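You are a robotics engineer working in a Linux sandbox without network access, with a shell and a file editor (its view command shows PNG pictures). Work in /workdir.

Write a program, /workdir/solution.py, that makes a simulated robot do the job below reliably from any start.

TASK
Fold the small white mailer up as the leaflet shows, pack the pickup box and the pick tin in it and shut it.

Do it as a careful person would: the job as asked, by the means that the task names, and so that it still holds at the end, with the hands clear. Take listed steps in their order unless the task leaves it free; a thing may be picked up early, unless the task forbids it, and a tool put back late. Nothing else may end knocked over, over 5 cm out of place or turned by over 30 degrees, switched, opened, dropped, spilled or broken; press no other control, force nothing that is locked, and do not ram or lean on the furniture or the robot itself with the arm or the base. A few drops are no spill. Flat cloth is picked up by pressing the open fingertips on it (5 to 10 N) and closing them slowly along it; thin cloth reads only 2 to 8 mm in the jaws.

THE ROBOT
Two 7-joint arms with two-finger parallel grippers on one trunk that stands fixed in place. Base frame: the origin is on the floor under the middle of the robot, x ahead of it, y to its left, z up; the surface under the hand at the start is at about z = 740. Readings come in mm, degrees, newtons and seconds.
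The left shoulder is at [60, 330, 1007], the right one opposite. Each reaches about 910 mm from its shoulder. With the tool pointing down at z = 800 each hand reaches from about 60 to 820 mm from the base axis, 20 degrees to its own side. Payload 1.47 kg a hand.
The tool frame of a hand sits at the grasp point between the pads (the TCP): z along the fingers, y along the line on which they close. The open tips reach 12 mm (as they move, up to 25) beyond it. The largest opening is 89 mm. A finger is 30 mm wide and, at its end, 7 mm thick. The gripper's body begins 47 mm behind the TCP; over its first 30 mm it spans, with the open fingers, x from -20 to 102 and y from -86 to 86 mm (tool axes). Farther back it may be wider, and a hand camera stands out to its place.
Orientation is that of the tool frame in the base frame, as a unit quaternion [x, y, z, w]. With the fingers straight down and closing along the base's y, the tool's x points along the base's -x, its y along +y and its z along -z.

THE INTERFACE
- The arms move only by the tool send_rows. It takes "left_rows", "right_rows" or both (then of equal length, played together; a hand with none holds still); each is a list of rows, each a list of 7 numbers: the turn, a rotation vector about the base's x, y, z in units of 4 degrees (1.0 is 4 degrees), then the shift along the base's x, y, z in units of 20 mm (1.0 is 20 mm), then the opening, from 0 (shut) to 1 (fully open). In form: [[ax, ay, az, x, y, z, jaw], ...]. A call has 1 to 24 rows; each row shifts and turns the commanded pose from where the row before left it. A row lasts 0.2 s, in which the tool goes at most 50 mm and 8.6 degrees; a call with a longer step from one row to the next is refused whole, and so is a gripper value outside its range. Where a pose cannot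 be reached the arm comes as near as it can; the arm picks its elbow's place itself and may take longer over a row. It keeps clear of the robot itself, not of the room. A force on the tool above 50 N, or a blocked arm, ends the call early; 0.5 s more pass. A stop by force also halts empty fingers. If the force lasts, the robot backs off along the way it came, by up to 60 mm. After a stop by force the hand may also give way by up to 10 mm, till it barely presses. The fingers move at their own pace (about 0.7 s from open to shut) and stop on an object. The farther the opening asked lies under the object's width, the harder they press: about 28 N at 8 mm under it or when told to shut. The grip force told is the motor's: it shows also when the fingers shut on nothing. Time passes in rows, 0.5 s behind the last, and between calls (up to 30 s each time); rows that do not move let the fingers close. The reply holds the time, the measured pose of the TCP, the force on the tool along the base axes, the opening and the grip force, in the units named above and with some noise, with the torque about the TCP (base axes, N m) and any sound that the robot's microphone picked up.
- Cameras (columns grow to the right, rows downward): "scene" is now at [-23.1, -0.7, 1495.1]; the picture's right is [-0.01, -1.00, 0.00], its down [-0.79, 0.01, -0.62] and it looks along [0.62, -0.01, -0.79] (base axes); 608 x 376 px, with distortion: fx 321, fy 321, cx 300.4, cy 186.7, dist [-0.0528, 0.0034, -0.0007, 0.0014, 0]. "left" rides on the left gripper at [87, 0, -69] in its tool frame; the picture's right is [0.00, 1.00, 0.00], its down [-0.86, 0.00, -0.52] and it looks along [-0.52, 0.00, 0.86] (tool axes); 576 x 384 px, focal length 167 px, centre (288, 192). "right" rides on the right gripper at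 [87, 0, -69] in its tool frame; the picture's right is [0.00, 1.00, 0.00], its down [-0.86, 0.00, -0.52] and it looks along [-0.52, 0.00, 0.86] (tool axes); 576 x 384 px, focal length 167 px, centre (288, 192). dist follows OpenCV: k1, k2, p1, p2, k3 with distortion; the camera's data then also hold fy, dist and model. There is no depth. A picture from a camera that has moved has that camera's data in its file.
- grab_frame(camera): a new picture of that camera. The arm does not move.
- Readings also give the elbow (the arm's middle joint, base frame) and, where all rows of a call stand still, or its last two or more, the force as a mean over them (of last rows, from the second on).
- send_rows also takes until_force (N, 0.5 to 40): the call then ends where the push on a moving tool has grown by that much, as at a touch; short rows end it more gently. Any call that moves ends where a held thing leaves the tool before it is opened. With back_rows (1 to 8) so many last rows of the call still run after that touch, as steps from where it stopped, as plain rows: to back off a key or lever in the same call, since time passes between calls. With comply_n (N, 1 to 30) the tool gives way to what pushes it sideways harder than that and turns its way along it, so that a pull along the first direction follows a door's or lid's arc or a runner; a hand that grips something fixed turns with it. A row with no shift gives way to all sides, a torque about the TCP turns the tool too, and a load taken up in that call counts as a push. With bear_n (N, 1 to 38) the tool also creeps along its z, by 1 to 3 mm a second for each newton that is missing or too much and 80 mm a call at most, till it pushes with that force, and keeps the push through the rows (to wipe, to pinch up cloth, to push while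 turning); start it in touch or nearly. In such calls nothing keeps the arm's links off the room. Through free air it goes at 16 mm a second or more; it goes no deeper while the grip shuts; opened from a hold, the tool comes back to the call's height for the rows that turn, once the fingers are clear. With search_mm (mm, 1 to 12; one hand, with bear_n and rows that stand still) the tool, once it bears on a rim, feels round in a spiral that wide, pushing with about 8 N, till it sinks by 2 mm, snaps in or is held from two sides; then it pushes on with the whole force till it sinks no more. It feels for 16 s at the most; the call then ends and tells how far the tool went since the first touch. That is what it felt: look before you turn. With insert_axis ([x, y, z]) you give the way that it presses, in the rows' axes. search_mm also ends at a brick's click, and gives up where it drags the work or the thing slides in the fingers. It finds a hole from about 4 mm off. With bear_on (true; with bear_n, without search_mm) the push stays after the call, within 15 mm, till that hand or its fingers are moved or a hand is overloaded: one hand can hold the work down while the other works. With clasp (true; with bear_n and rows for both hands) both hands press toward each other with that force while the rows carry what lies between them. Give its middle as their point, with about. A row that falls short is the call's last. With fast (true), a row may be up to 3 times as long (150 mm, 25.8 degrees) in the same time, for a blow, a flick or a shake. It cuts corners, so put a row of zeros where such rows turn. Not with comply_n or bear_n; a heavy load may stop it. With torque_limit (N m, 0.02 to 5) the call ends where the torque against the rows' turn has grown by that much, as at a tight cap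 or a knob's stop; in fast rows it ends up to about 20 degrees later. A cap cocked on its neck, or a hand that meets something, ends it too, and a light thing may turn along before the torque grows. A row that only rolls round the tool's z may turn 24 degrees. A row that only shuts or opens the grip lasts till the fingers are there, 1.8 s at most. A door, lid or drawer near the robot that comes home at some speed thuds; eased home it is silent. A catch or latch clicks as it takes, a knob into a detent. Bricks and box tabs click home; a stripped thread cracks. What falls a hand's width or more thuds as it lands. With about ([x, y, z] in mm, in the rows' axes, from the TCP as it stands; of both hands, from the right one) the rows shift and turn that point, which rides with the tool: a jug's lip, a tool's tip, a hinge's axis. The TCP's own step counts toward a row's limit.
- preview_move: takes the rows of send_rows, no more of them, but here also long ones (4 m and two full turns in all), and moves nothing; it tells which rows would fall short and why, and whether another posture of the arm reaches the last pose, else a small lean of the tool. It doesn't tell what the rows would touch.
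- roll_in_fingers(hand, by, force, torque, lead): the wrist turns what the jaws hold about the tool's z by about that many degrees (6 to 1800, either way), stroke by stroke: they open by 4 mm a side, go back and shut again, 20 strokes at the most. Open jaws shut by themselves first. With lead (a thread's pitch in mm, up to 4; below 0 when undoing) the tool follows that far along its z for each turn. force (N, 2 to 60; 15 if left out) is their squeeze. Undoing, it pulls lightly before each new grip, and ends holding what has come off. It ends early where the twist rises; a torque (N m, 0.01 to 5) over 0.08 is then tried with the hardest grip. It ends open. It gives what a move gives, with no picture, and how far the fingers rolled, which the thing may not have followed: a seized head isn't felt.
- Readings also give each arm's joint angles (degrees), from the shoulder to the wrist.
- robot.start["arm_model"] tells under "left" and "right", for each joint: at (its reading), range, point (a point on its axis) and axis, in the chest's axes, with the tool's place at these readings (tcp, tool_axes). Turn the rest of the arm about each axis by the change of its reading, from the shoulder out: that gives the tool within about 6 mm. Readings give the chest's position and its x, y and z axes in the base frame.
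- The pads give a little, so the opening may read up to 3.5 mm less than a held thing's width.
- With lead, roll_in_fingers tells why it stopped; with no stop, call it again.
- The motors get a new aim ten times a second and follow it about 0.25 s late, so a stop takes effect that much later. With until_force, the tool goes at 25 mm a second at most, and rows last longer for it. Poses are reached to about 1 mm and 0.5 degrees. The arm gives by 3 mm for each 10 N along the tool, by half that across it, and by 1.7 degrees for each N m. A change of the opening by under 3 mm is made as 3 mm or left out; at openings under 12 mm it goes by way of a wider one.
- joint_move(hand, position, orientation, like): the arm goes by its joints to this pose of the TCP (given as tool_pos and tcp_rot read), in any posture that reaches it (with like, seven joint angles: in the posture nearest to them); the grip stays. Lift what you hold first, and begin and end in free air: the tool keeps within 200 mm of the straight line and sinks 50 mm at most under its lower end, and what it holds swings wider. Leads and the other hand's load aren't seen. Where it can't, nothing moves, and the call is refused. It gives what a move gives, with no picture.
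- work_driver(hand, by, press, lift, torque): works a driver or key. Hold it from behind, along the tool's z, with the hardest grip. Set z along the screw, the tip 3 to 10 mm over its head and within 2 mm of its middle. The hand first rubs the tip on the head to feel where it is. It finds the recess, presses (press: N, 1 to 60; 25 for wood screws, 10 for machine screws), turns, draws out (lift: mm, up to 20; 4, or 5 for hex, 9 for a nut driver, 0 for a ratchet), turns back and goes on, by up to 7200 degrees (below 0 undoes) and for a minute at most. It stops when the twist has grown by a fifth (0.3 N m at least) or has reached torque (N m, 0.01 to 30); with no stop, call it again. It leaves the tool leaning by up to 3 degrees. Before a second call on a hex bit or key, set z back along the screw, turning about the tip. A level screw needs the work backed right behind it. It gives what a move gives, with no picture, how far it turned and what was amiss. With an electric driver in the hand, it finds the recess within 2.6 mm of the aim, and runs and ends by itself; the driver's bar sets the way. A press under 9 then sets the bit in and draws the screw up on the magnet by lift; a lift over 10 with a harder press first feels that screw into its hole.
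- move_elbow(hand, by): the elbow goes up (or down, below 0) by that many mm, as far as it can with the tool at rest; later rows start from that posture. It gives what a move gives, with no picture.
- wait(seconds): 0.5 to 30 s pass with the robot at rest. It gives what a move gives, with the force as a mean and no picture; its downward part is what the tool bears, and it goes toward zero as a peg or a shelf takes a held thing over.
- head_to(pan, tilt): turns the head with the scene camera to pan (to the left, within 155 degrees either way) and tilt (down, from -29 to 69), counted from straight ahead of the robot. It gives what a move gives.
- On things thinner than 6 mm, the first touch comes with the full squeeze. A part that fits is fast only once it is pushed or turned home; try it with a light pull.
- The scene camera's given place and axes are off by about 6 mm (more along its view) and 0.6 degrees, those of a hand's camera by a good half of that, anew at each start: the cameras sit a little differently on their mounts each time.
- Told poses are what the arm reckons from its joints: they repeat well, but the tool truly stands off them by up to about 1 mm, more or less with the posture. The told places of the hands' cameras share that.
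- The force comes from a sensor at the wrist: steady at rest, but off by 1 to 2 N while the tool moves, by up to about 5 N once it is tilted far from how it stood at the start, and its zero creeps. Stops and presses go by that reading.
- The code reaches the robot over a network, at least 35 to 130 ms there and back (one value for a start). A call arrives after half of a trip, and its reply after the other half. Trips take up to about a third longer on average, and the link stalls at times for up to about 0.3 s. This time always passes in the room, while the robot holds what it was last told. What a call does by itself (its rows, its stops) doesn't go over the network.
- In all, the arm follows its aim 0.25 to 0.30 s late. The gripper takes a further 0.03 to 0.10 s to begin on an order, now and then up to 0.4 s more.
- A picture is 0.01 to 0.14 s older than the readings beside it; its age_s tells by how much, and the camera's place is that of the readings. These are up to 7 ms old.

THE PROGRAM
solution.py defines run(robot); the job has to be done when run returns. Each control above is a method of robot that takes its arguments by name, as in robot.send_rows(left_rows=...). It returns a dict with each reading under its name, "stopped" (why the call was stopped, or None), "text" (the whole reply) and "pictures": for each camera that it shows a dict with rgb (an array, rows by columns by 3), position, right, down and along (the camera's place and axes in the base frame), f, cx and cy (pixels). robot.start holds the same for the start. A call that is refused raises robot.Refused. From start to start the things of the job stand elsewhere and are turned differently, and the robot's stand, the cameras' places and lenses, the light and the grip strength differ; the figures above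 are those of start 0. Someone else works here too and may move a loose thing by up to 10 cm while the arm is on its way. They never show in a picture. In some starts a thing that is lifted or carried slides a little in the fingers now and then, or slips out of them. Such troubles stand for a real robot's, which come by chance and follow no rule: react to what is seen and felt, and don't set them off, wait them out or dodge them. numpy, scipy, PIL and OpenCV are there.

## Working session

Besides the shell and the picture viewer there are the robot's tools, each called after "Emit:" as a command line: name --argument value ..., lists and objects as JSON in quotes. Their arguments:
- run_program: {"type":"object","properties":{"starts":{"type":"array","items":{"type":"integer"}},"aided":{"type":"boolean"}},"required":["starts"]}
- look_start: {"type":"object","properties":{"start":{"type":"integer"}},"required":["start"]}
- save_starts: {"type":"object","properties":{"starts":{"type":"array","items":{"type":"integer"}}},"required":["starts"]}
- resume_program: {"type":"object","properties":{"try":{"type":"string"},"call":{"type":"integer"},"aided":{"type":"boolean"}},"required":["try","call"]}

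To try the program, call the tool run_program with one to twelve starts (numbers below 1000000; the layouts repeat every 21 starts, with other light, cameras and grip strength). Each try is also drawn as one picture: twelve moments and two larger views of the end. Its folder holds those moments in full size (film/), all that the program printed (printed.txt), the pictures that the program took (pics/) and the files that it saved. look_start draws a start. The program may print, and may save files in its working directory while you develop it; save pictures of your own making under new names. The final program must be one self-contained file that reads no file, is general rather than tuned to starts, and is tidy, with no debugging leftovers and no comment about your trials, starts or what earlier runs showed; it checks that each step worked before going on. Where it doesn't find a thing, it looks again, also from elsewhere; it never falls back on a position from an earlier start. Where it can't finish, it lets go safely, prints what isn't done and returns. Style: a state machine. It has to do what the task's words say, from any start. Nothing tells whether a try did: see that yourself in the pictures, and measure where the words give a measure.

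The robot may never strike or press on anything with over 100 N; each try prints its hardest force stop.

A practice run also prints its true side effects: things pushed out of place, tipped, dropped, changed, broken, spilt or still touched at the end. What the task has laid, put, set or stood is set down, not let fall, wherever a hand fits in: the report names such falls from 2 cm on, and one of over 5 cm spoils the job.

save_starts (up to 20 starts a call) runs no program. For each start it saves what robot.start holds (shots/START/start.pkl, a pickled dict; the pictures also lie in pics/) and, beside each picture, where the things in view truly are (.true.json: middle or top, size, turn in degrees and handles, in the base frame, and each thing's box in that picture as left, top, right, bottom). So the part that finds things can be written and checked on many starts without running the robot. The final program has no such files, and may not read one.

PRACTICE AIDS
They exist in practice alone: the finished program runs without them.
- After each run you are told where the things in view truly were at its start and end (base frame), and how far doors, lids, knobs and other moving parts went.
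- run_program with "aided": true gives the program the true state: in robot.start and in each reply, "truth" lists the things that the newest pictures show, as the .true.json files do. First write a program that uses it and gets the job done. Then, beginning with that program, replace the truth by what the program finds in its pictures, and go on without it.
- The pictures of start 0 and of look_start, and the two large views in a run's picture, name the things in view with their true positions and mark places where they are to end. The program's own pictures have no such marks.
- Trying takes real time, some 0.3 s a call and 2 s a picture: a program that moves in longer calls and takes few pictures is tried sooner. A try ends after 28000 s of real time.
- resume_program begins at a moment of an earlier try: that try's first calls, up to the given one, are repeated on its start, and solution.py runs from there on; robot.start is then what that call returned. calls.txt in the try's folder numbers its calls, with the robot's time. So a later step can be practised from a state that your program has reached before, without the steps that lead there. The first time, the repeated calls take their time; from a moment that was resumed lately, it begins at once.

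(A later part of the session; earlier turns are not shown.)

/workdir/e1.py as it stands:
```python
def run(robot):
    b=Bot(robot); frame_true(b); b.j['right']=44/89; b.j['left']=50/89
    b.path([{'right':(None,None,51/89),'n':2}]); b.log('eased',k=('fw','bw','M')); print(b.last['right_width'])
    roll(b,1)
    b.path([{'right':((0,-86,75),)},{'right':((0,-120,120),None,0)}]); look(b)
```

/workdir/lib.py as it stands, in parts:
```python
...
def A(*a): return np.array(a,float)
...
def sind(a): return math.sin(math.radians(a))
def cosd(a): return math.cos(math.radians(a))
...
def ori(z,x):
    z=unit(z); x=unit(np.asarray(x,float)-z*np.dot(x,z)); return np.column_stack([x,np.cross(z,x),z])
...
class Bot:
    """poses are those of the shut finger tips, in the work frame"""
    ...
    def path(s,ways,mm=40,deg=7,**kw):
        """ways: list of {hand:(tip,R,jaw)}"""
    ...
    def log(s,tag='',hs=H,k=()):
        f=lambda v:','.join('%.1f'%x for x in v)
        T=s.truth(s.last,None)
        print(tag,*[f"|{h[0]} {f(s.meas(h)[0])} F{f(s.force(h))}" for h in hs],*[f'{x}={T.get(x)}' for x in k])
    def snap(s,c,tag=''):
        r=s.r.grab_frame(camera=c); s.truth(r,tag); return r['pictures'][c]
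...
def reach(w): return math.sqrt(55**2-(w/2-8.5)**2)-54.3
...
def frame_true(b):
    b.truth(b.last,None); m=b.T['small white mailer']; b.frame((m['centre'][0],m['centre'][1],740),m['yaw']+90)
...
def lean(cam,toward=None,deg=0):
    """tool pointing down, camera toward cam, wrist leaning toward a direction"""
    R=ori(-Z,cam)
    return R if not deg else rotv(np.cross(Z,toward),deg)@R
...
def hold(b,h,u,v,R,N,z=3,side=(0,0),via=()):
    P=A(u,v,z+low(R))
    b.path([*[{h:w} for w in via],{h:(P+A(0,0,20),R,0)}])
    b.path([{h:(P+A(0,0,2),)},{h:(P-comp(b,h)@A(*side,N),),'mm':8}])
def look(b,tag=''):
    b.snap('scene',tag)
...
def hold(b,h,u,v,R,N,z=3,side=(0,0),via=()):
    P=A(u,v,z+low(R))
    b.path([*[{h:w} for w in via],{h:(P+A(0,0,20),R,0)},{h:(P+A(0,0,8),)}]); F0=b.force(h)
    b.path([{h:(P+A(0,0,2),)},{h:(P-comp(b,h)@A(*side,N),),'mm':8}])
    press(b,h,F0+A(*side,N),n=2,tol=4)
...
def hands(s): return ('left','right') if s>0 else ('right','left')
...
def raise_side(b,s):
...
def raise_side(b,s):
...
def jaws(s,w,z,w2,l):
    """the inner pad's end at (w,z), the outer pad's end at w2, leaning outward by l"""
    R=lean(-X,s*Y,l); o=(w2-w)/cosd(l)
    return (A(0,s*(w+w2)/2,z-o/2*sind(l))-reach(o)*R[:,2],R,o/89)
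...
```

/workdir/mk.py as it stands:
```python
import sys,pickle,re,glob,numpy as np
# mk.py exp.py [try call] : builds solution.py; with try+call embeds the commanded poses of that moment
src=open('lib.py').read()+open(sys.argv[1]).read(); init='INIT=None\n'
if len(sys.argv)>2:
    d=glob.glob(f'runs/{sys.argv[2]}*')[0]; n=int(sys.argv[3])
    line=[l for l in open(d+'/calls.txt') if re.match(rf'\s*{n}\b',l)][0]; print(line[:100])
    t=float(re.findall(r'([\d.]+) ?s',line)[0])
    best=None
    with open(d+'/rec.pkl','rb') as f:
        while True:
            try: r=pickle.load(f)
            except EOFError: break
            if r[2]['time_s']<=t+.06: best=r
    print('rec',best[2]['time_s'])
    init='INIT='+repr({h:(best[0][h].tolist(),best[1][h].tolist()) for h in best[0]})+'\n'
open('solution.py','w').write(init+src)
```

```bash
cd /workdir; ls runs; cat runs/034*/printed.txt | cut -c1-220; echo; cat runs/036*/printed.txt | cut -c1-220; echo; cat runs/035*/printed.txt | cut -c1-220; cat runs/034*/calls.txt | tail -30 | cut -c1-160; ls runs/034*/film runs/034*/pics
```

```text
003_start0
004_start20
005_start20
006_start20
007_start20
008_start20
009_start20
010_start20
011_start20
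012_start20
013_start20
014_start13
014_start20
015_start13
015_start20
016_start20
017_start16
018_start16
019_start16
020_start16
021_start16
022_start16
023_start16
024_start16
025_start16
026_start16
027_start16
028_start16
029_start16
030_start16
031_start16
032_start16
033_start16
034_start16
035_start16
036_start16
push |l 0.8,225.8,0.4 F-0.1,9.5,6.3 low=0.0 lwt=0.0 liw=0.0
lift |l -0.4,222.8,20.9 F0.3,5.3,0.8 low=3.8 lwt=6.2 liw=5.8
45 |l 0.2,78.8,93.6 F-0.6,2.5,1.0 low=93.3 lwt=19.9 liw=12.3 fw=80.9 bw=68.6
70 |l -0.2,78.2,80.7 F0.7,1.6,1.7 low=92.7 lwt=42.9 liw=12.3 fw=80.7 bw=68.6 M=480,-8,741/0/0
touch |r 3.3,-86.6,44.0 F0.4,-0.9,6.4 fw=None bw=80.7 rfe=80.7 rbe=79.9
drawn |r -2.6,-86.0,47.9 F0.8,-0.2,6.6 fw=92.5 bw=None rfe=80.4 rbe=80.6 M=480,-11,741/0/0
45.5 0.6
flat |l 0.6,66.6,51.3 F-0.9,1.3,3.0 low=90.2 lwt=67.4 liw=26.5 fw=None bw=92.2 lfe=89.7 lbe=89.7
110 |l -0.2,67.9,38.4 F-0.2,0.2,1.5 low=89.9 lwt=69.0 liw=47.1 fw=91.4 bw=91.4 lfe=89.5 lbe=89.5
130 |l -0.1,70.5,29.9 F-0.6,-0.2,1.9 low=89.7 lwt=70.5 liw=62.5 fw=91.4 bw=91.4 lfe=89.5 lbe=89.5
150 |l 0.9,76.7,25.6 F-0.1,2.3,1.5 low=87.9 lwt=77.7 liw=74.4 fw=91.4 bw=91.4 lfe=89.4 lbe=89.4
170 |l 0.9,80.9,23.1 F-0.1,0.1,3.0 low=88.9 lwt=75.3 liw=91.1 fw=None bw=91.4 lfe=89.4 lbe=89.4
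176 |l 0.7,82.3,21.9 F-2.3,-0.2,8.5 low=89.2 lwt=74.3 liw=97.2 fw=None bw=91.3 lfe=89.5 lbe=89.5
15.6 8.7
shut |l 0.9,84.4,21.5 F-2.3,1.4,7.5 low=90.0 lwt=68.7 liw=111.4 fw=None bw=91.4 lfe=89.6 lbe=89.6
9.1 23.7
down |l 1.1,84.4,21.4 F-9.1,3.7,27.6 low=90.0 lwt=68.7 liw=111.3 fw=None bw=91.4 lfe=89.6 lbe=89.6
free |l 0.4,80.7,99.8 F0.0,0.0,0.2 low=51.7 lwt=41.5 liw=62.1 fw=92.1 bw=None lfe=88.1 lbe=88.1 M=480,-10,742/0/0
   T  M=480,-10,741/0/0 bw=76.2 fw=89.0 l=-26.7 lbe=77.6 lfe=85.7 liw=62.0 low=51.6 rbe=76.7 rfe=75.5 row=0.7

eased |l 0.7,81.7,80.4 F-0.1,1.4,1.8 |r -0.4,-82.4,50.4 F0.2,-0.9,4.0 fw=87.5 bw=None M=480,-11,741/0/0
52.5
110 |l 0.4,67.5,38.4 F-0.3,-0.1,1.9 low=90.4 lwt=98.9 liw=12.0 fw=87.8 bw=86.6
150 |l 0.3,75.0,24.8 F0.2,-1.7,1.7 low=90.3 lwt=99.0 liw=48.7 fw=87.8 bw=86.6
160 |l 0.6,78.7,25.0 F-0.5,0.3,0.0 low=90.1 lwt=98.4 liw=57.9 fw=87.1 bw=86.5
       24.7 1.3
170 |l 0.3,81.0,28.6 F-0.3,-1.4,0.2 low=89.0 lwt=97.2 liw=63.5 fw=87.1 bw=86.4
       21.6 12.1
176 |l 0.3,84.9,30.1 F-0.4,1.6,1.5 low=88.9 lwt=90.5 liw=72.9 fw=87.0 bw=86.4
       20.0 22.4
shut |l 0.2,84.9,30.1 F-0.3,2.5,1.6 low=88.9 lwt=90.2 liw=73.3 fw=87.0 bw=86.3
       20.0 22.7
down |l 0.7,84.3,26.0 F-6.0,2.7,13.2 low=89.1 lwt=89.1 liw=74.5 fw=86.7 bw=86.1
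       19.5 21.9
free |l 0.4,80.4,99.6 F-0.5,1.4,-0.1 low=85.5 lwt=73.9 liw=53.2 fw=None bw=None M=480,8,771/0/19
   T  M=477,-24,741/-1/0 fw=82.8 l=-27.0 lbe=77.7 lfe=81.0 liw=39.6 low=52.0 lwt=55.5 rbe=62.9 rfe=62.3 row=3.8

eased |l 0.7,81.7,80.4 F-0.1,1.4,1.8 |r -0.4,-82.4,50.4 F0.2,-0.9,4.0 fw=87.5 bw=None M=480,-11,741/0/0
52.5
   SHORT left 34.6
flat |l 1.3,81.4,80.6 F-0.2,1.1,1.4 low=90.4 lwt=53.3 liw=9.6 fw=87.2 bw=None lfe=90.0 lbe=90.0
110 |l 0.2,67.1,37.6 F-0.1,-0.2,2.0 low=90.3 lwt=98.8 liw=12.8 fw=87.2 bw=86.5 lfe=89.8 lbe=89.8
   >> stopped in row 2 (left hand): the held thing left the tool; the commanded pose is now the measured one
130 |l 0.0,70.2,29.8 F0.4,-1.7,1.3 low=90.3 lwt=99.0 liw=30.4 fw=89.7 bw=86.5 lfe=89.8 lbe=89.9
150 |l 0.2,75.7,25.6 F-0.1,-1.1,1.8 low=90.3 lwt=99.0 liw=49.4 fw=90.6 bw=87.0 lfe=89.8 lbe=89.8
170 |l 0.3,79.1,25.7 F-2.5,-3.1,8.1 low=89.8 lwt=98.8 liw=60.4 fw=91.0 bw=88.3 lfe=89.5 lbe=89.5
176 |l 0.3,79.6,26.0 F-4.6,-4.1,13.9 low=89.4 lwt=98.7 liw=61.1 fw=91.1 bw=88.6 lfe=89.5 lbe=89.4
21.6 26.4
shut |l 0.4,79.7,26.0 F-4.7,-3.8,13.9 low=89.2 lwt=98.7 liw=61.3 fw=91.1 bw=88.7 lfe=89.5 lbe=89.4
21.6 25.3
down |l 0.5,79.9,26.0 F-14.9,-2.3,35.4 low=89.0 lwt=98.5 liw=61.8 fw=91.1 bw=88.9 lfe=89.4 lbe=89.4
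free |l 0.6,80.7,100.2 F-0.4,0.0,0.3 low=51.8 lwt=57.8 liw=35.1 fw=91.4 bw=None lfe=87.7 lbe=87.5 M=481,-9,742/0/0
   T  M=481,-9,741/0/0 bw=76.2 fw=89.0 l=-26.8 lbe=77.6 lfe=85.7 liw=35.1 low=51.6 lwt=57.8 rbe=78.5 rfe=77.8
69 144.0 s send_rows
70 144.8 s send_rows
71 150.2 s send_rows
72 153.1 s send_rows
73 157.9 s send_rows
74 160.1 s send_rows
75 160.2 s grab_frame
76 161.2 s send_rows
77 162.1 s send_rows
78 163.7 s send_rows
79 165.8 s send_rows
80 167.8 s send_rows
81 173.0 s send_rows
82 174.7 s send_rows
83 176.7 s send_rows
84 176.8 s grab_frame
85 180.2 s send_rows
86 182.4 s send_rows
87 184.3 s send_rows
88 185.5 s send_rows
89 186.6 s send_rows
90 187.9 s send_rows
91 189.3 s send_rows
92 190.8 s send_rows
93 192.0 s send_rows
94 193.2 s send_rows
95 195.9 s send_rows
96 195.9 s grab_frame
97 197.3 s send_rows
98 197.4 s grab_frame
runs/034_start16/film:
00_160s.png
01_160s.png
02_160s.png
03_173s.png
04_173s.png
05_182s.png
06_182s.png
07_193s.png
08_193s.png
09_197s.png
10_197s.png
11_197s.png

runs/034_start16/pics:
108_scene.json
108_scene.png
118_left.json
118_left.png
132_left.json
132_left.png
134_scene.json
134_scene.png
```

```bash
cd /workdir; cat chk.py; cat show.py; cat top.py; cat ortho.py; cat rec.py; cat t.py
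```

```text
# hand vs mailer clearance model (dev)
INIT=None
exec(open('lib.py').read())
def panels(a):
    """name -> 3D polygon (mid plane)"""
    g=lambda k:a.get(k,0); out={}
    def hinge(T,p,ax,deg):
        R=rotv(ax,deg); p=A(*p,0); return (T[0]@R,T[0]@(p-R@p)+T[1])
    def put(n,T,P): out[n]=(T,np.array(P,float))
    B=(np.eye(3),A(0,0,1.5)); put('base',B,[(-54,-88),(54,-88),(54,88),(-54,88)])
    F=hinge(B,(-54,0),Y,g('fw')); put('fw',F,[(-54,-85),(-112.4,-85),(-112.4,85),(-54,85)])
    K=hinge(B,(54,0),-Y,g('bw')); put('bw',K,[(54,-85),(113.2,-85),(113.2,85),(54,85)])
    L=hinge(K,(113.2,0),-Y,g('l')); put('l',L,[(113.2,-77.2),(218,-77.2),(218,77.2),(113.2,77.2)])
    U=hinge(L,(218,0),-Y,g('tuck')); put('tuck',U,[(218,-72),(255,-72),(270,-55),(270,55),(255,72),(218,72)])
    for c,s in (('l',1),('r',-1)):
        m=lambda P,t=1:[(t*u,s*v) for u,v in P]
        E=[(56.5,85),(110,85),(110,108),(96,133),(56.5,133)]
        put(c+'fe',hinge(F,(0,s*85),s*X,g(c+'fe')),m(E,-1)); put(c+'be',hinge(K,(0,s*85),s*X,g(c+'be')),m(E))
        put(c+'lw',hinge(L,(0,s*77.2),s*X,g(c+'lw')),m([(113,77.2),(120,92),(130,106),(145,118),(160,126),(195,127),(211,77.2)]))
        O=hinge(B,(0,s*88.2),s*X,g(c+'ow')); put(c+'ow',O,m([(-56,88.2),(56,88.2),(56,147.2),(-56,147.2)]))
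        W=hinge(O,(0,s*147.2),s*X,g(c+'wt')); put(c+'wt',W,m([(-52,147.2),(52,147.2),(52,154.1),(-52,154.1)]))
        put(c+'iw',hinge(W,(0,s*154.1),s*X,g(c+'iw')),m([(-52,154.1),(52,154.1),(48,209.4),(-48,209.4)]))
    return out
def points(a,step=3):
    out={}
    for n,(T,P) in panels(a).items():
        lo,hi=P.min(0),P.max(0); G=np.stack(np.meshgrid(np.arange(lo[0],hi[0],step),np.arange(lo[1],hi[1],step)),-1).reshape(-1,2)
        G=G[[cv2.pointPolygonTest(P.astype('f4'),(float(x),float(y)),False)>=0 for x,y in G]]
        E=np.vstack([np.linspace(P[i-1],P[i],int(np.linalg.norm(P[i]-P[i-1])/1.5)+2) for i in range(len(P))])
        Q=np.c_[np.vstack([G,E]),np.zeros(len(G)+len(E))]; out[n]=Q@T[0].T+T[1]
    return out
from scipy.spatial import ConvexHull
def frus(*lv): # levels (h,x0,x1,y0,y1)
    return ConvexHull([(x,y,-h) for h,x0,x1,y0,y1 in lv for x in(x0,x1) for y in(y0,y1)]).equations
from functools import lru_cache
@lru_cache(None)
def parts(w):
    r=-reach(w) if w else 0; c=w/2; P={}
    for s in (1,-1):
        P[f'tip{s}']=frus((r,-15,15,s*c,s*(c+6.5)),(r+10,-15,15,s*c,s*(c+6.5)))
        P[f'fin{s}']=frus((r+10,-15,15,s*c,s*(c+12.5)),(r+40,-15,15,s*c,s*(c+12.5)))
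        P[f'flare{s}']=frus((r+40,-15,15,s*c,s*(c+12.5)),(r+60,-15,15,s*c,s*(c*.85+50)),(r+88,-15,15,s*c,s*(c*.85+50)))
    P['body']=frus((71,-25,25,-50,50),(100,-37,37,-50,50),(178,-37,37,-50,50))
    P['block']=frus((108,-57,-34,-17,17),(143,-57,-34,-17,17))
    P['cam']=frus((95,75,108,-14,14),(125,75,108,-14,14)); P['bracket']=frus((115,30,90,-14,14),(150,30,60,-14,14))
    P['flange']=frus((178,-38,38,-38,38),(300,-45,45,-45,45))
    return P
def clear(pts,tip,R,j=0,lim=2):
    w=round(j*89); res=[]
    for n,Q in pts.items():
        q=(Q-tip)@R; best=min(((q@e[:,:3].T+e[:,3]).max(1).min()-1.5,k) for k,e in parts(w).items())
        if best[0]<lim: res.append(f'{n}:{best[1]}:{best[0]:.0f}')
    return ' '.join(res)
def floor(tip,R,j=0):
    from scipy.spatial import HalfspaceIntersection
    w=round(j*89); r=-reach(w) if w else 0;c=w/2
    V={'cam':[(x,y,-h) for x in(75,108) for y in(-14,14) for h in(95,125)],'block':[(-57,y,-108) for y in(-17,17)],'flare':[(x,s*(c*.85+50),-r-60) for x in(-15,15) for s in(1,-1)],'tip':[(x,s*(c+6.5),-r) for x in(-15,15) for s in(1,-1)]}
    return {k:round(float((np.array(v)@R.T+tip)[:,2].min())) for k,v in V.items()}
import sys,glob,cv2,numpy as np,os
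# usage: show.py [run] pattern... ; montage of the pictures of a run
args=sys.argv[1:]
runs=sorted(glob.glob('/workdir/runs/*'))
run=runs[-1]
if args and args[0].startswith('r='): run=[r for r in runs if os.path.basename(r).startswith(args[0][2:])][-1]; args=args[1:]
sc=1.0; cols=3
if args and args[0].startswith('s='): sc=float(args[0][2:]); args=args[1:]
if args and args[0].startswith('c='): cols=int(args[0][2:]); args=args[1:]
fs=[f for f in sorted(glob.glob(run+'/pics/*.png')) if not os.path.basename(f).startswith('000')]
print(run,[os.path.basename(f)[:-4] for f in fs])
if args: fs=eval('fs['+args[0]+']') if ':' in args[0] else [fs[int(i)] for i in args[0].split(',')]
ims=[]
for f in fs:
    im=cv2.imread(f)
    if 'scene' in f: im=cv2.resize(im[70:262,160:448],None,fx=2,fy=2,interpolation=cv2.INTER_CUBIC)
    else: im=im[::-1,::-1].copy()
    im=cv2.resize(im,None,fx=sc,fy=sc,interpolation=cv2.INTER_CUBIC if sc>1 else cv2.INTER_AREA)
    cv2.putText(im,os.path.basename(f)[:-4],(4,16),0,.55,(0,255,255),1); ims.append(im)
cols=min(cols,len(ims))
while len(ims)%cols: ims.append(np.zeros_like(ims[0]))
cv2.imwrite('/workdir/v/a.png',np.vstack([np.hstack(ims[i:i+cols]) for i in range(0,len(ims),cols)]))
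import json,glob,pickle,numpy as np,cv2,sys
def proj(pic,P):
    Rm=np.array([pic['right'],pic['down'],pic['along']]); c=(P-np.array(pic['position']))@Rm.T
    x,y=c[...,0]/c[...,2],c[...,1]/c[...,2]
    d=pic.get('dist')
    if d is not None:
        k1,k2,p1,p2,k3=d; r=x*x+y*y; s=1+k1*r+k2*r*r+k3*r**3
        x,y=x*s+2*p1*x*y+p2*(r+2*x*x),y*s+p1*(r+2*y*y)+2*p2*x*y
    return pic['cx']+pic['f']*x,pic['cy']+pic.get('fy',pic['f'])*y
if __name__=='__main__':
    ims=[]
    for s in range(21):
        st=pickle.load(open(f'shots/{s}/start.pkl','rb')); p=st['pictures']['scene']
        xs=np.arange(1100,200,-4.);ys=np.arange(800,-800,-4.)
        P=np.stack([*np.meshgrid(xs,ys,indexing='ij'),np.full((len(xs),len(ys)),741.)],-1)
        u,v=proj(p,P); im=cv2.remap(p['rgb'][...,::-1].copy(),u.astype('f4'),v.astype('f4'),cv2.INTER_LINEAR)
        for x in range(300,1100,100): cv2.line(im,(0,(1100-x)//4),(8 if x!=500 else 20,(1100-x)//4),(0,255,255))
        cv2.drawMarker(im,(200,150),(0,0,255),cv2.MARKER_CROSS,10)
        cv2.putText(im,str(s),(24,16),0,.55,(0,255,255),1); ims.append(im)
    ims+= [ims[0]*0]*3
    cv2.imwrite('v/a.png',np.vstack([np.hstack(ims[i:i+4]) for i in range(0,24,4)]))
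import cv2,json,numpy as np
def ortho(path,c,yaw,z=743,sc=3,U=(-130,290),V=(-230,230)):
    im=cv2.imread(path+'.png'); p=json.load(open(path+'.json'))
    u,v=np.meshgrid(np.arange(U[1],U[0],-1/sc),np.arange(V[1],V[0],-1/sc),indexing='ij')
    a=np.radians(yaw); P=np.stack([c[0]+u*np.cos(a)-v*np.sin(a),c[1]+u*np.sin(a)+v*np.cos(a),0*u+z],-1)-p['position']
    d=P@p['along']; x=P@p['right']/d*p['f']+p['cx']-.5; y=P@p['down']/d*p['f']+p['cy']-.5
    o=cv2.remap(im,x.astype('f4'),y.astype('f4'),cv2.INTER_CUBIC)
    for k in range(-300,300,20):
        cv2.putText(o,str(k),(int((V[1]-k)*sc)-10,12),0,.35,(255,0,0)); cv2.putText(o,str(k),(0,int((U[1]-k)*sc)+4),0,.35,(255,0,0))
        for l in range(-300,300,20): cv2.circle(o,(int((V[1]-k)*sc),int((U[1]-l)*sc)),1,(0,0,255))
    return o
if __name__=='__main__':
    cv2.imwrite('v/a.png',ortho('runs/003_start0/pics/013_right',(568,-66),-4))
import pickle,sys,glob,numpy as np
np.set_printoptions(precision=1,suppress=True,linewidth=200)
d=sorted(glob.glob(f'runs/{sys.argv[1]}*'))[0]; f=open(d+'/rec.pkl','rb'); i=0
a,b=(int(sys.argv[2]),int(sys.argv[3])) if len(sys.argv)>2 else (0,999)
while True:
    try: p,R,r=pickle.load(f)
    except EOFError: break
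    if a<=i<b: print(i,r['time_s'],*[f"{h[0]} {np.array(r[h+'_tool_pos'])} e{np.array(r[h+'_tool_pos'])-p[h]} F{np.array(r[h+'_contact_force'])}" for h in('left','right')])
    i+=1
exec(open('chk.py').read())
def hh(p,q):
    from scipy.spatial import HalfspaceIntersection
    G=np.stack(np.meshgrid(np.arange(-60,112,4),np.arange(-88,89,4),-np.arange(0,300,4)),-1).reshape(-1,3)
    m=np.zeros(len(G),bool)
    for e in parts(round(p[2]*89)).values(): m|=(G@e[:,:3].T+e[:,3]).max(1)<1
    W=G[m]@p[1].T+p[0]; w=(W-q[0])@q[1]
    return min((round((w@e[:,:3].T+e[:,3]).max(1).min()),k) for k,e in parts(round(q[2]*89)).items())
s=-1
R=lean(-s*Y,-s*Y,20); Hd=(A(0,-s*30,3+low(R)),R,0)
print('holder',clear(points(dict(fw=88,bw=90,l=-10,low=90,lwt=90,liw=90)),*Hd,lim=8))
for e in (1,-1):
  for t in (0,30,60,90,120,150,175):
    p=earpose(t,e,s); k='rbe' if e>0 else 'rfe'
    a=dict(fw=86,bw=80,l=-25,rbe=90,rfe=-33,lbe=-33,lfe=-33); a[k]=t
    print(e,t,p[0],clear(points(a),*p,lim=4),hh(p,Hd))
for w,z,l,sd in ((88,101,30,-1),(60,92,20,-1),(30,66,10,-1),(52,55,8,1),(56,38,5,1),(68,26,0,1),(82,20,0,1)):
    p=edge(w,z,s,l,sd); print(w,z,p[0],hh(p,Hd),clear(points(dict(fw=86,bw=85,l=-10)),*p,lim=8))
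```

```bash
cd /workdir; cat >> lib.py <<'EOF'
def roll(b,s):
    h=hands(s)[0]; c=h[0]; K=(c+'ow',c+'wt',c+'iw'); K2=K+('fw','bw')
    J=lambda *a:{h:jaws(s,*a),'mm':8}; W=lambda:print('      ',b.last[h+'_width'],b.last[h+'_grip_force'])
    b.path([J(45,72,98,5),J(43,64,94,15),J(43,60,90,20),J(42,44,90,15),J(47,30,90,10),J(54,18,90,5)]); b.log('150',[h],K2)
    b.path([J(58,10,90,0),J(60,6,90,0)]); b.log('160',[h],K2); W()
    for w in (66,72,77):
        b.path([J(w,6,90,0)]); b.log(f'w{w}',[h],K2); W()
    b.path([{h:jaws(s,80,6,90,0)[:2]+(0,),'n':2}]); b.log('shut',[h],K2); W()
    b.path([J(76,6,90,0)|{'n':2}]); b.log('ease',[h],K2); W()
    b.path([J(56,8,96,0)|{'n':2}]); b.log('open',[h],K2); W()
    b.path([J(50,100,96,0)|{'mm':25}]); b.snap(h,None); b.log('free',[h],K2+('M',))
EOF
python3 mk.py e1.py 034 86
```

```text
86 182.4 s send_rows

rec 182.4
```

Emit:
resume_program --try "034_start16" --call 86 --aided true

```text
start 16: the program ran to its end; ended at 204 s after 13 calls; force stops 0; side effects: none; picture: runs/037_start16/film.png
truly, at the start (base frame, mm): small white mailer middle [471.0, -55.0, 741.0], turned -97.0 degrees; pickup box middle [539.0, 278.0, 749.0], turned -98.0 degrees; small white mailer inside top [475.0, -56.0, 743.0], turned -97.0 degrees; pick tin middle [532.0, -305.0, 748.0], turned 9.0 degrees; small white mailer left inner wall middle [494.0, 127.0, 741.0], turned to 0.0 degrees (shut 90.0, open 0.0); small white mailer left wall top middle [490.0, 95.0, 741.0], turned to 0.0 degrees (shut 90.0, open 0.0); small white mailer left front ear middle [403.0, 63.0, 741.0], turned to -0.0 degrees (shut 90.0, open 0.0); small white mailer left outer wall middle [486.0, 62.0, 741.0], turned to -0.0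 degrees (shut 90.0, open 0.0); small white mailer right inner wall middle [449.0, -237.0, 741.0], turned to 0.0 degrees (shut 90.0, open 0.0); small white mailer right wall top middle [453.0, -205.0, 741.0], turned to 0.0 degrees (shut 90.0, open 0.0); small white mailer right outer wall middle [457.0, -172.0, 741.0], turned to -0.0 degrees (shut 90.0, open 0.0); small white mailer right front ear middle [376.0, -153.0, 741.0], turned to -0.0 degrees (shut 90.0, open 0.0); small white mailer left back ear middle [566.0, 43.0, 741.0], turned to 0.0 degrees (shut 90.0, open 0.0); small white mailer right back ear middle [539.0, -173.0, 741.0], turned to 0.0 degrees (shut 90.0, open 0.0); small white mailer front wall middle [389.0, -45.0, 741.0], turned to 0.0 degrees (shut 90.0, open 0.0); small white mailer left lid wing middle [648.0, 22.0, 741.0], turned to 0.0 degrees (shut 90.0, open 0.0)
truly, at the end (base frame, mm): small white mailer middle [480.0, -11.0, 741.0], turned -90.0 degrees; pickup box middle [539.0, 278.0, 749.0], turned -98.0 degrees; small white mailer inside top [484.0, -11.0, 743.0], turned -90.0 degrees; pick tin middle [532.0, -305.0, 748.0], turned 9.0 degrees; small white mailer left wall top middle [480.0, 74.0, 801.0], turned to 81.0 degrees (shut 90.0, open 0.0); small white mailer left lid wing middle [559.0, 87.0, 847.0], turned to 0.0 degrees (shut 90.0, open 0.0); small white mailer left inner wall middle [480.0, 70.0, 773.0], turned to 98.3 degrees (shut 90.0, open 0.0); small white mailer right lid wing middle [559.0, -110.0, 847.0], turned to 0.0 degrees (shut 90.0, open 0.0); small white mailer left outer wall middle [480.0, 77.0, 771.0], turned to 89.6 degrees (shut 90.0, open 0.0); small white mailer lid middle [559.0, -11.0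, 847.0], turned to -27.1 degrees (shut 90.0, open 0.0); small white mailer right front ear middle [449.0, -102.0, 769.0], turned to 74.7 degrees (shut 90.0, open 0.0); small white mailer right back ear middle [511.0, -102.0, 770.0], turned to 74.4 degrees (shut 90.0, open 0.0); small white mailer back wall middle [534.0, -11.0, 771.0], turned to 89.4 degrees (shut 90.0, open 0.0); small white mailer front wall middle [426.0, -11.0, 771.0], turned to 90.6 degrees (shut 90.0, open 0.0); small white mailer right outer wall middle [480.0, -129.0, 742.0], turned to 0.6 degrees (shut 90.0, open 0.0); small white mailer right wall top middle [480.0, -162.0, 742.0], turned to 0.4 degrees (shut 90.0, open 0.0)
truly, parts that move: small white mailer left inner wall turns from 90 (shut) to 0 (open) degrees: 0 at the start, 0 to 108.9 on the way, 98.3 at the end; small white mailer left wall top turns from 90 (shut) to 0 (open) degrees: 0 at the start, 0 to 99 on the way, 81 at the end; small white mailer left front ear turns from 90 (shut) to 0 (open) degrees: -0 at the start, -0 to 90 on the way, 89.5 at the end; small white mailer left outer wall turns from 90 (shut) to 0 (open) degrees: -0 at the start, -0 to 90.4 on the way, 89.6 at the end; small white mailer right inner wall turns from 90 (shut) to 0 (open) degrees: 0 at the start, 0 to 0 on the way, 0 at the end; small white mailer right wall top turns from 90 (shut) to 0 (open) degrees: 0 at the start, 0 to 0.5 on the way, 0.4 at the end; small white mailer right outer wall turns from 90 (shut) to 0 (open) degrees: -0 at the start, -0 to 0.6 on the way, 0.6 at the end; small white mailer right front ear turns from 90 (shut) to 0 (open) degrees: -0 at the start, -0 to 80.8 on the way, 74.7 at the end
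eased |l 0.7,81.7,80.4 F-0.1,1.4,1.8 |r -0.4,-82.4,50.4 F0.2,-0.9,4.0 fw=87.5 bw=None M=480,-11,741/0/0
52.5
150 |l -0.0,72.2,16.4 F0.1,-1.7,0.4 low=90.3 lwt=99.0 liw=48.3 fw=87.7 bw=86.5
160 |l 0.5,75.4,7.1 F1.0,-0.4,2.2 low=90.1 lwt=98.7 liw=60.0 fw=87.7 bw=86.6
       29.9 1.2
w66 |l 0.3,76.9,7.2 F0.1,-1.9,3.0 low=89.0 lwt=92.6 liw=69.9 fw=88.0 bw=87.0
       26.5 7.8
w72 |l 0.5,83.5,7.9 F-1.0,1.0,4.1 low=89.9 lwt=71.3 liw=108.9 fw=90.6 bw=89.3
       9.1 6.0
w77 |l 0.1,84.0,6.2 F0.1,0.1,0.2 low=89.6 lwt=79.6 liw=99.6 fw=90.6 bw=89.4
       13.3 0.0
   >> heard: click, click
shut |l -0.1,85.3,6.2 F-0.2,-2.3,0.2 low=89.7 lwt=80.9 liw=99.6 fw=90.6 bw=89.4
       9.1 27.5
ease |l 0.1,84.2,6.4 F-0.2,-0.1,0.2 low=89.6 lwt=81.0 liw=98.3 fw=90.6 bw=89.4
       14.3 0.1
open |l 0.2,76.5,7.8 F-0.1,0.0,0.4 low=89.6 lwt=81.0 liw=98.3 fw=90.6 bw=89.4
       40.3 0.0
free |l 0.4,73.5,99.2 F0.1,-0.3,-0.1 low=89.6 lwt=81.0 liw=98.3 fw=90.6 bw=None M=480,-11,742/0/0
   T  M=480,-11,741/0/0 bw=89.4 fw=90.6 l=-27.1 lbe=89.5 lfe=89.5 liw=98.3 low=89.6 lwt=81.0 rbe=74.4 rfe=74.7
```

```bash
cd /workdir
tail -5 runs/037*/calls.txt; python3 - <<'EOF'
import json
T=json.load(open('/workdir/shots/16/pics/000_scene.true.json'))
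T=T['things'] if isinstance(T,dict) else T
for t in T[:6]: print(t)
EOF
```

```text
95 201.3 s send_rows
96 202.7 s send_rows
97 202.8 s grab_frame
98 204.2 s send_rows
99 204.2 s grab_frame
{'name': 'small white mailer', 'centre': [471.0, -55.0, 741.0], 'size': [176.0, 108.0, 3.0], 'yaw': -97.0, 'tilt': 0, 'foot_top_z': [740.0, 743.0], 'box': [247, 238, 302, 274]}
{'name': 'pickup box', 'centre': [539.0, 278.0, 749.0], 'size': [92.0, 42.0, 19.0], 'yaw': -98.0, 'tilt': 0, 'foot_top_z': [740.0, 759.0], 'box': [153, 251, 187, 268]}
{'name': 'small white mailer inside', 'top': [475.0, -56.0, 743.0], 'size': [132.0, 81.0], 'yaw': -97.0}
{'name': 'pick tin', 'centre': [532.0, -305.0, 748.0], 'size': [50.0, 50.0, 16.0], 'yaw': 9.0, 'tilt': 0, 'foot_top_z': [740.0, 756.0], 'box': [330, 217, 345, 230]}
{'name': 'small white mailer left inner wall', 'centre': [494.0, 127.0, 741.0], 'handles': [[496.0, 148.0, 741.0]], 'moves': 'turns', 'axis': [0.99, -0.12, 0.0], 'pivot': [490.0, 98.0, 741.0], 'now': 0.0, 'shut_open': [90.0, 0.0], 'box': [207, 247, 227, 277]}
{'name': 'small white mailer left wall top', 'centre': [490.0, 95.0, 741.0], 'moves': 'turns', 'axis': [0.99, -0.12, 0.0], 'pivot': [489.0, 91.0, 741.0], 'now': 0.0, 'shut_open': [90.0, 0.0], 'box': [225, 247, 229, 275]}
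```

View /workdir/runs/037_start16/film.png

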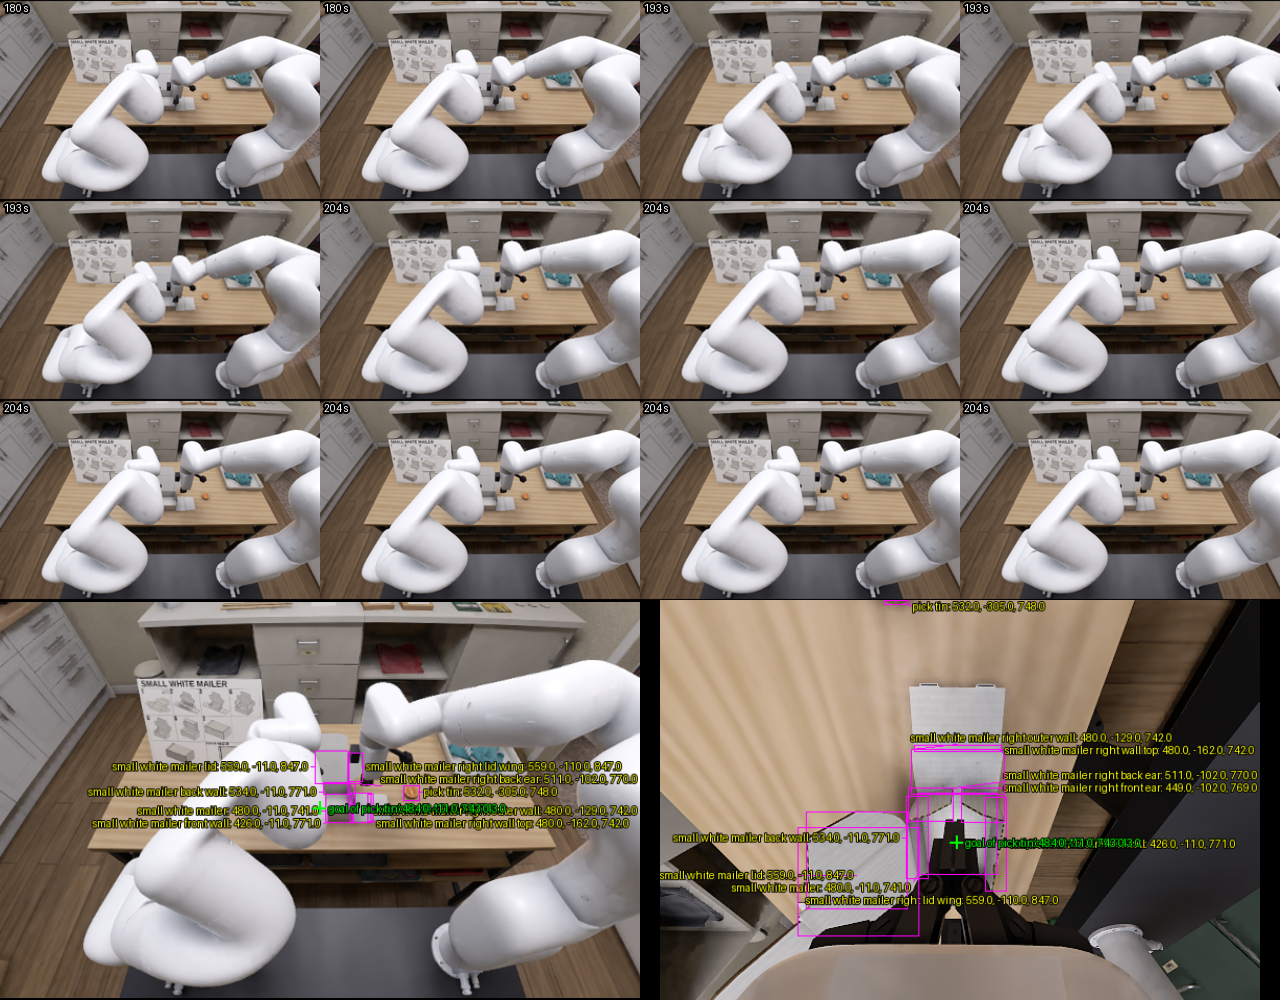

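```bash
cd /workdir; cat > e1.py <<'EOF'
def roll(b,s):
    h=hands(s)[0]; c=h[0]; K=(c+'ow',c+'wt',c+'iw'); K2=K+('fw','bw')
    J=lambda *a:{h:jaws(s,*a),'mm':8}; W=lambda:print('      ',b.last[h+'_width'],b.last[h+'_grip_force'])
    b.path([J(45,72,98,5),J(43,64,94,15),J(43,60,90,20),J(42,44,90,15),J(47,30,90,10),J(54,18,90,5),J(58,10,90,0),J(60,6,90,0)]); b.log('160',[h],K2); W()
    b.path([J(66,6,90,0),J(72,6,90,0)|{'n':2},J(77,6,90,0)|{'n':2}]); b.log('77',[h],K2); W()
    b.path([{h:jaws(s,80,6,90,0)[:2]+(0,),'n':2}]); b.log('shut',[h],K2); W()
    b.path([J(60,7,100,0)|{'n':2},J(60,90,100,0)|{'mm':25}]); b.log('free',[h],K2+('M',))
def run(robot):
    b=Bot(robot); frame_true(b)
    b.path([{'left':((0,85,90),lean(-X),0)}])
    hold(b,'left',0,85,lean(-X),25,z=62); b.log('seat',k=('lwt','liw','low','M'))
    raise_side(b,-1); roll(b,-1)
    b.path([{'right':((0,-85,90),lean(-X),0)}])
    hold(b,'right',0,-85,lean(-X),25,z=62); b.log('seat',k=('rwt','riw','row','M'))
    b.path([{h:((0,s*85,100),) for h,s in zip(H,(1,-1))},{h:((0,s*200,200),lean(s*Y),1) for h,s in zip(H,(1,-1))}]); look(b)
EOF
python3 mk.py e1.py 037 99
```

```text
99 204.2 s grab_frame

rec 204.2
```

Emit:
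resume_program --try "037_start16" --call 99 --aided true

```text
start 16: the program ran to its end; ended at 242 s after 22 calls; force stops 0; side effects: none; picture: runs/038_start16/film.png
truly, at the start (base frame, mm): small white mailer middle [471.0, -55.0, 741.0], turned -97.0 degrees; pickup box middle [539.0, 278.0, 749.0], turned -98.0 degrees; small white mailer inside top [475.0, -56.0, 743.0], turned -97.0 degrees; pick tin middle [532.0, -305.0, 748.0], turned 9.0 degrees; small white mailer left inner wall middle [494.0, 127.0, 741.0], turned to 0.0 degrees (shut 90.0, open 0.0); small white mailer left wall top middle [490.0, 95.0, 741.0], turned to 0.0 degrees (shut 90.0, open 0.0); small white mailer left front ear middle [403.0, 63.0, 741.0], turned to -0.0 degrees (shut 90.0, open 0.0); small white mailer left outer wall middle [486.0, 62.0, 741.0], turned to -0.0 degrees (shut 90.0, open 0.0); small white mailer right inner wall middle [449.0, -237.0, 741.0], turned to 0.0 degrees (shut 90.0, open 0.0); small white mailer right wall top middle [453.0, -205.0, 741.0], turned to 0.0 degrees (shut 90.0, open 0.0); small white mailer right outer wall middle [457.0, -172.0, 741.0], turned to -0.0 degrees (shut 90.0, open 0.0); small white mailer right front ear middle [376.0, -153.0, 741.0], turned to -0.0 degrees (shut 90.0, open 0.0); small white mailer left back ear middle [566.0, 43.0, 741.0], turned to 0.0 degrees (shut 90.0, open 0.0); small white mailer right back ear middle [539.0, -173.0, 741.0], turned to 0.0 degrees (shut 90.0, open 0.0); small white mailer front wall middle [389.0, -45.0, 741.0], turned to 0.0 degrees (shut 90.0, open 0.0); small white mailer left lid wing middle [648.0, 22.0, 741.0], turned to 0.0 degrees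 (shut 90.0, open 0.0)
truly, at the end (base frame, mm): small white mailer middle [476.0, -9.0, 741.0], turned -90.0 degrees; pickup box middle [539.0, 278.0, 749.0], turned -98.0 degrees; small white mailer inside top [480.0, -9.0, 743.0], turned -90.0 degrees; pick tin middle [532.0, -305.0, 748.0], turned 9.0 degrees; small white mailer left lid wing middle [555.0, 90.0, 847.0], turned to 0.0 degrees (shut 90.0, open 0.0); small white mailer right lid wing middle [556.0, -107.0, 847.0], turned to 0.0 degrees (shut 90.0, open 0.0); small white mailer left wall top middle [476.0, 77.0, 800.0], turned to 92.3 degrees (shut 90.0, open 0.0); small white mailer right wall top middle [476.0, -94.0, 801.0], turned to 80.9 degrees (shut 90.0, open 0.0); small white mailer left outer wall middle [475.0, 80.0, 771.0], turned to 89.5 degrees (shut 90.0, open 0.0); small white mailer left inner wall middle [476.0, 73.0, 771.0], turned to 87.0 degrees (shut 90.0, open 0.0); small white mailer right outer wall middle [476.0, -97.0, 771.0], turned to 89.6 degrees (shut 90.0, open 0.0); small white mailer left front ear middle [445.0, 76.0, 770.0], turned to 89.5 degrees (shut 90.0, open 0.0); small white mailer right inner wall middle [476.0, -90.0, 773.0], turned to 98.3 degrees (shut 90.0, open 0.0); small white mailer right back ear middle [507.0, -94.0, 770.0], turned to 89.5 degrees (shut 90.0, open 0.0); small white mailer right front ear middle [446.0, -94.0, 770.0], turned to 89.5 degrees (shut 90.0, open 0.0); small white mailer tuck flap middle [592.0, -8.0, 916.0], turned to -0.7 degrees (shut 90.0, open 0.0)
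truly, parts that move: small white mailer left inner wall turns from 90 (shut) to 0 (open) degrees: 0 at the start, 0 to 108.9 on the way, 87 at the end; small white mailer left wall top turns from 90 (shut) to 0 (open) degrees: 0 at the start, 0 to 99 on the way, 92.3 at the end; small white mailer left front ear turns from 90 (shut) to 0 (open) degrees: -0 at the start, -0 to 90 on the way, 89.5 at the end; small white mailer left outer wall turns from 90 (shut) to 0 (open) degrees: -0 at the start, -0 to 90.4 on the way, 89.5 at the end; small white mailer right inner wall turns from 90 (shut) to 0 (open) degrees: 0 at the start, 0 to 107.6 on the way, 98.3 at the end; small white mailer right wall top turns from 90 (shut) to 0 (open) degrees: 0 at the start, 0 to 98.7 on the way, 80.9 at the end; small white mailer right outer wall turns from 90 (shut) to 0 (open) degrees: -0 at the start, -0 to 90.4 on the way, 89.6 at the end; small white mailer right front ear turns from 90 (shut) to 0 (open) degrees: -0 at the start, -0 to 90.1 on the way, 89.5 at the end
seat |l -0.6,88.2,62.0 F3.1,-0.9,19.6 |r -0.7,-120.6,120.7 F0.4,0.1,-0.1 lwt=86.4 liw=92.9 low=89.5 M=480,-11,744/0/2
push |r -0.3,-226.0,0.6 F-0.5,-8.5,3.7 row=0.6 rwt=0.4 riw=-0.0
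lift |r -1.3,-221.4,21.9 F1.0,-2.8,0.2 row=7.2 rwt=5.5 riw=5.0
45 |r -0.0,-78.9,95.2 F0.3,-3.3,1.0 row=90.4 rwt=27.3 riw=11.1 fw=None bw=None
70 |r -0.8,-78.7,81.6 F0.7,-1.8,1.1 row=90.4 rwt=47.3 riw=11.6 fw=None bw=None M=479,-9,742/0/0
160 |r -0.8,-74.1,9.8 F0.3,2.9,4.4 row=89.9 rwt=98.7 riw=60.4 fw=None bw=87.8
       30.4 1.5
77 |r -0.3,-80.4,11.4 F1.0,5.3,4.6 row=89.4 rwt=72.3 riw=101.0 fw=None bw=87.8
       16.4 10.3
shut |r -0.2,-83.2,10.7 F1.1,5.1,5.0 row=89.9 rwt=72.6 riw=107.6 fw=None bw=87.4
       9.9 27.3
free |r -0.9,-81.3,91.5 F0.9,-0.3,-0.1 row=89.6 rwt=78.3 riw=100.9 fw=None bw=None M=479,-9,742/0/0
   >> heard: click, click
seat |l -2.1,88.0,61.6 F0.9,-1.1,19.8 |r -3.2,-87.8,62.0 F4.8,2.7,16.2 rwt=80.9 riw=98.3 row=89.5 M=479,-9,741/0/0
   T  M=476,-9,741/0/0 lbe=89.5 lfe=89.5 liw=87.0 low=89.5 lwt=92.3 rbe=89.5 rfe=89.5 riw=98.3 row=89.6 rwt=80.9
```

```bash
cd /workdir; sed -n '1,7p' e1.py >> lib.py; cat >> lib.py <<'EOF'
def tip(P,R,o): return (np.asarray(P,float)-reach(o)*R[:,2],R,o/89)
def pack(b):
    T=b.T; loc=lambda n:b.F.T@(A(*T[n]['centre'][:2],740)-b.o)
    P=loc('pick tin'); Q=loc('pickup box'); a=T['pickup box']['yaw']%180-180; R=lean(-X); Rq=b.F.T@lean(A(cosd(a),sind(a),0))
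    b.path([{'right':(P+130*Z,R,.85),'left':(Q+130*Z,Rq,.8)},{'right':tip(P+30*Z,R,75),'left':tip(Q+30*Z,Rq,70)},{'right':tip(P+6*Z,R,75),'left':tip(Q+7*Z,Rq,70),'mm':12},
       {'right':tip(P+6*Z,R,50)[:2]+(0,),'left':tip(Q+7*Z,Rq,42)[:2]+(0,)},{'right':(),'left':(),'n':2}]); b.log('gripped'); print(b.last['right_width'],b.last['left_width'])
    h='right'; G=lambda P,o:tip(P,R,o)[:2]
    b.path([{h:(P+100*Z,),'left':(Q+100*Z,)},{h:((4,-12,100),),'left':((4,230,100),R)},{h:G((4,-12,25),50)},{h:G((4,-12,9),50),'mm':6}]); b.log('tin',[h])
    b.path([{h:tip((4,-12,9),R,58)},{h:((4,-12,45),)},{h:((4,26,45),R,0),'n':3},{h:((4,26,8),),'mm':20},{h:((4,-13,8),),'mm':10},{h:((4,-5,12),)},{h:((4,-5,110),)},{h:((4,-230,130),)}]); b.log('pushed',[h])
    h='left'
    b.path([{h:((4,15,100),)},{h:G((4,15,30),42)},{h:G((4,15,10),42),'mm':6}]); b.log('box',[h])
    b.path([{h:tip((4,15,10),R,50)},{h:((4,15,110),)}]); b.snap(h,None); b.path([{h:((4,230,130),)}]); look(b)
    print([(b.F.T@(A(*b.T[n]['centre'])-b.o),b.T[n]['yaw'],b.T[n]['tilt']) for n in ('pick tin','pickup box') if n in b.T])
def lidaxes(psi): return A(-cosd(psi),0,sind(psi)),A(-sind(psi),0,-cosd(psi))
def lidpt(psi,r,v=0,d=0):
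    a,n=lidaxes(psi); return A(54.6,v,60.7)+r*a+d*n
def sidehand(psi,s,w,d,o,r=55,tau=18):
    """from the side: the front pad's end at (w,d), jaws o wide"""
    a,n=lidaxes(psi); R=ori(-s*Y*cosd(tau)-a*sind(tau),a)
    return tip(lidpt(psi,r,s*w,d-o/2),R,o)
def wing(b,s,psi):
    h=hands(s)[0]; K=(h[0]+'lw','l','M'); S=lambda w,d,o,mm=15:{h:sidehand(psi,s,w,d,o),'mm':mm}
    b.path([S(150,-22,56,40),S(114,-20,56)]); b.log('behind',[h],K)
    arc=lambda t,k:S(77.2+38*cosd(t)+1.5*sind(t),38*sind(t)-1.5*cosd(t)-k,56)
    b.path([arc(0,8),arc(25,7),arc(50,7),arc(75,7),arc(95,3),arc(115,0)]); b.log('115',[h],K)
    b.path([S(48,33,54),S(44,24,36)]); b.log('145',[h],K)
    b.path([S(44,17,22),{h:sidehand(psi,s,44,11,12.5)[:2]+(0,),'n':2}]); b.log('squeezed',[h],K); print(b.last[h+'_width'],b.last[h+'_grip_force'])
def unwing(b,s,psi):
    h=hands(s)[0]; K=(h[0]+'lw','l','M'); S=lambda w,d,o,mm=20:{h:sidehand(psi,s,w,d,o),'mm':mm}
    b.path([S(46,28,38),S(70,40,54),S(100,40,54),S(150,30,54,40)]); b.log('let go',[h],K)
EOF
cat > e1.py <<'EOF'
def run(robot):
    b=Bot(robot); frame_true(b)
    pack(b); frame_true(b)
    psi=117
    b.path([{'right':sidehand(psi,-1,170,25,50),'left':sidehand(psi,1,170,-22,56)}]); b.log('sides')
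    b.path([{'right':sidehand(psi,-1,64,25,50,r=60)},{'right':sidehand(psi,-1,64,1.5,3,r=60)[:2]+(0,),'n':3}]); b.log('deep',['right'],('l','M')); print(b.last['right_width'])
    wing(b,1,psi)
    b.path([{'right':sidehand(psi,-1,64,20,40,r=60)},{'right':sidehand(psi,-1,150,20,40)}])
    wing(b,-1,psi)
    unwing(b,1,psi); look(b); b.snap('left',None)
EOF
tail -2 runs/038*/calls.txt; python3 mk.py e1.py 038 121
```

```text
120 242.3 s send_rows
121 242.3 s grab_frame
121 242.3 s grab_frame

rec 242.3
```

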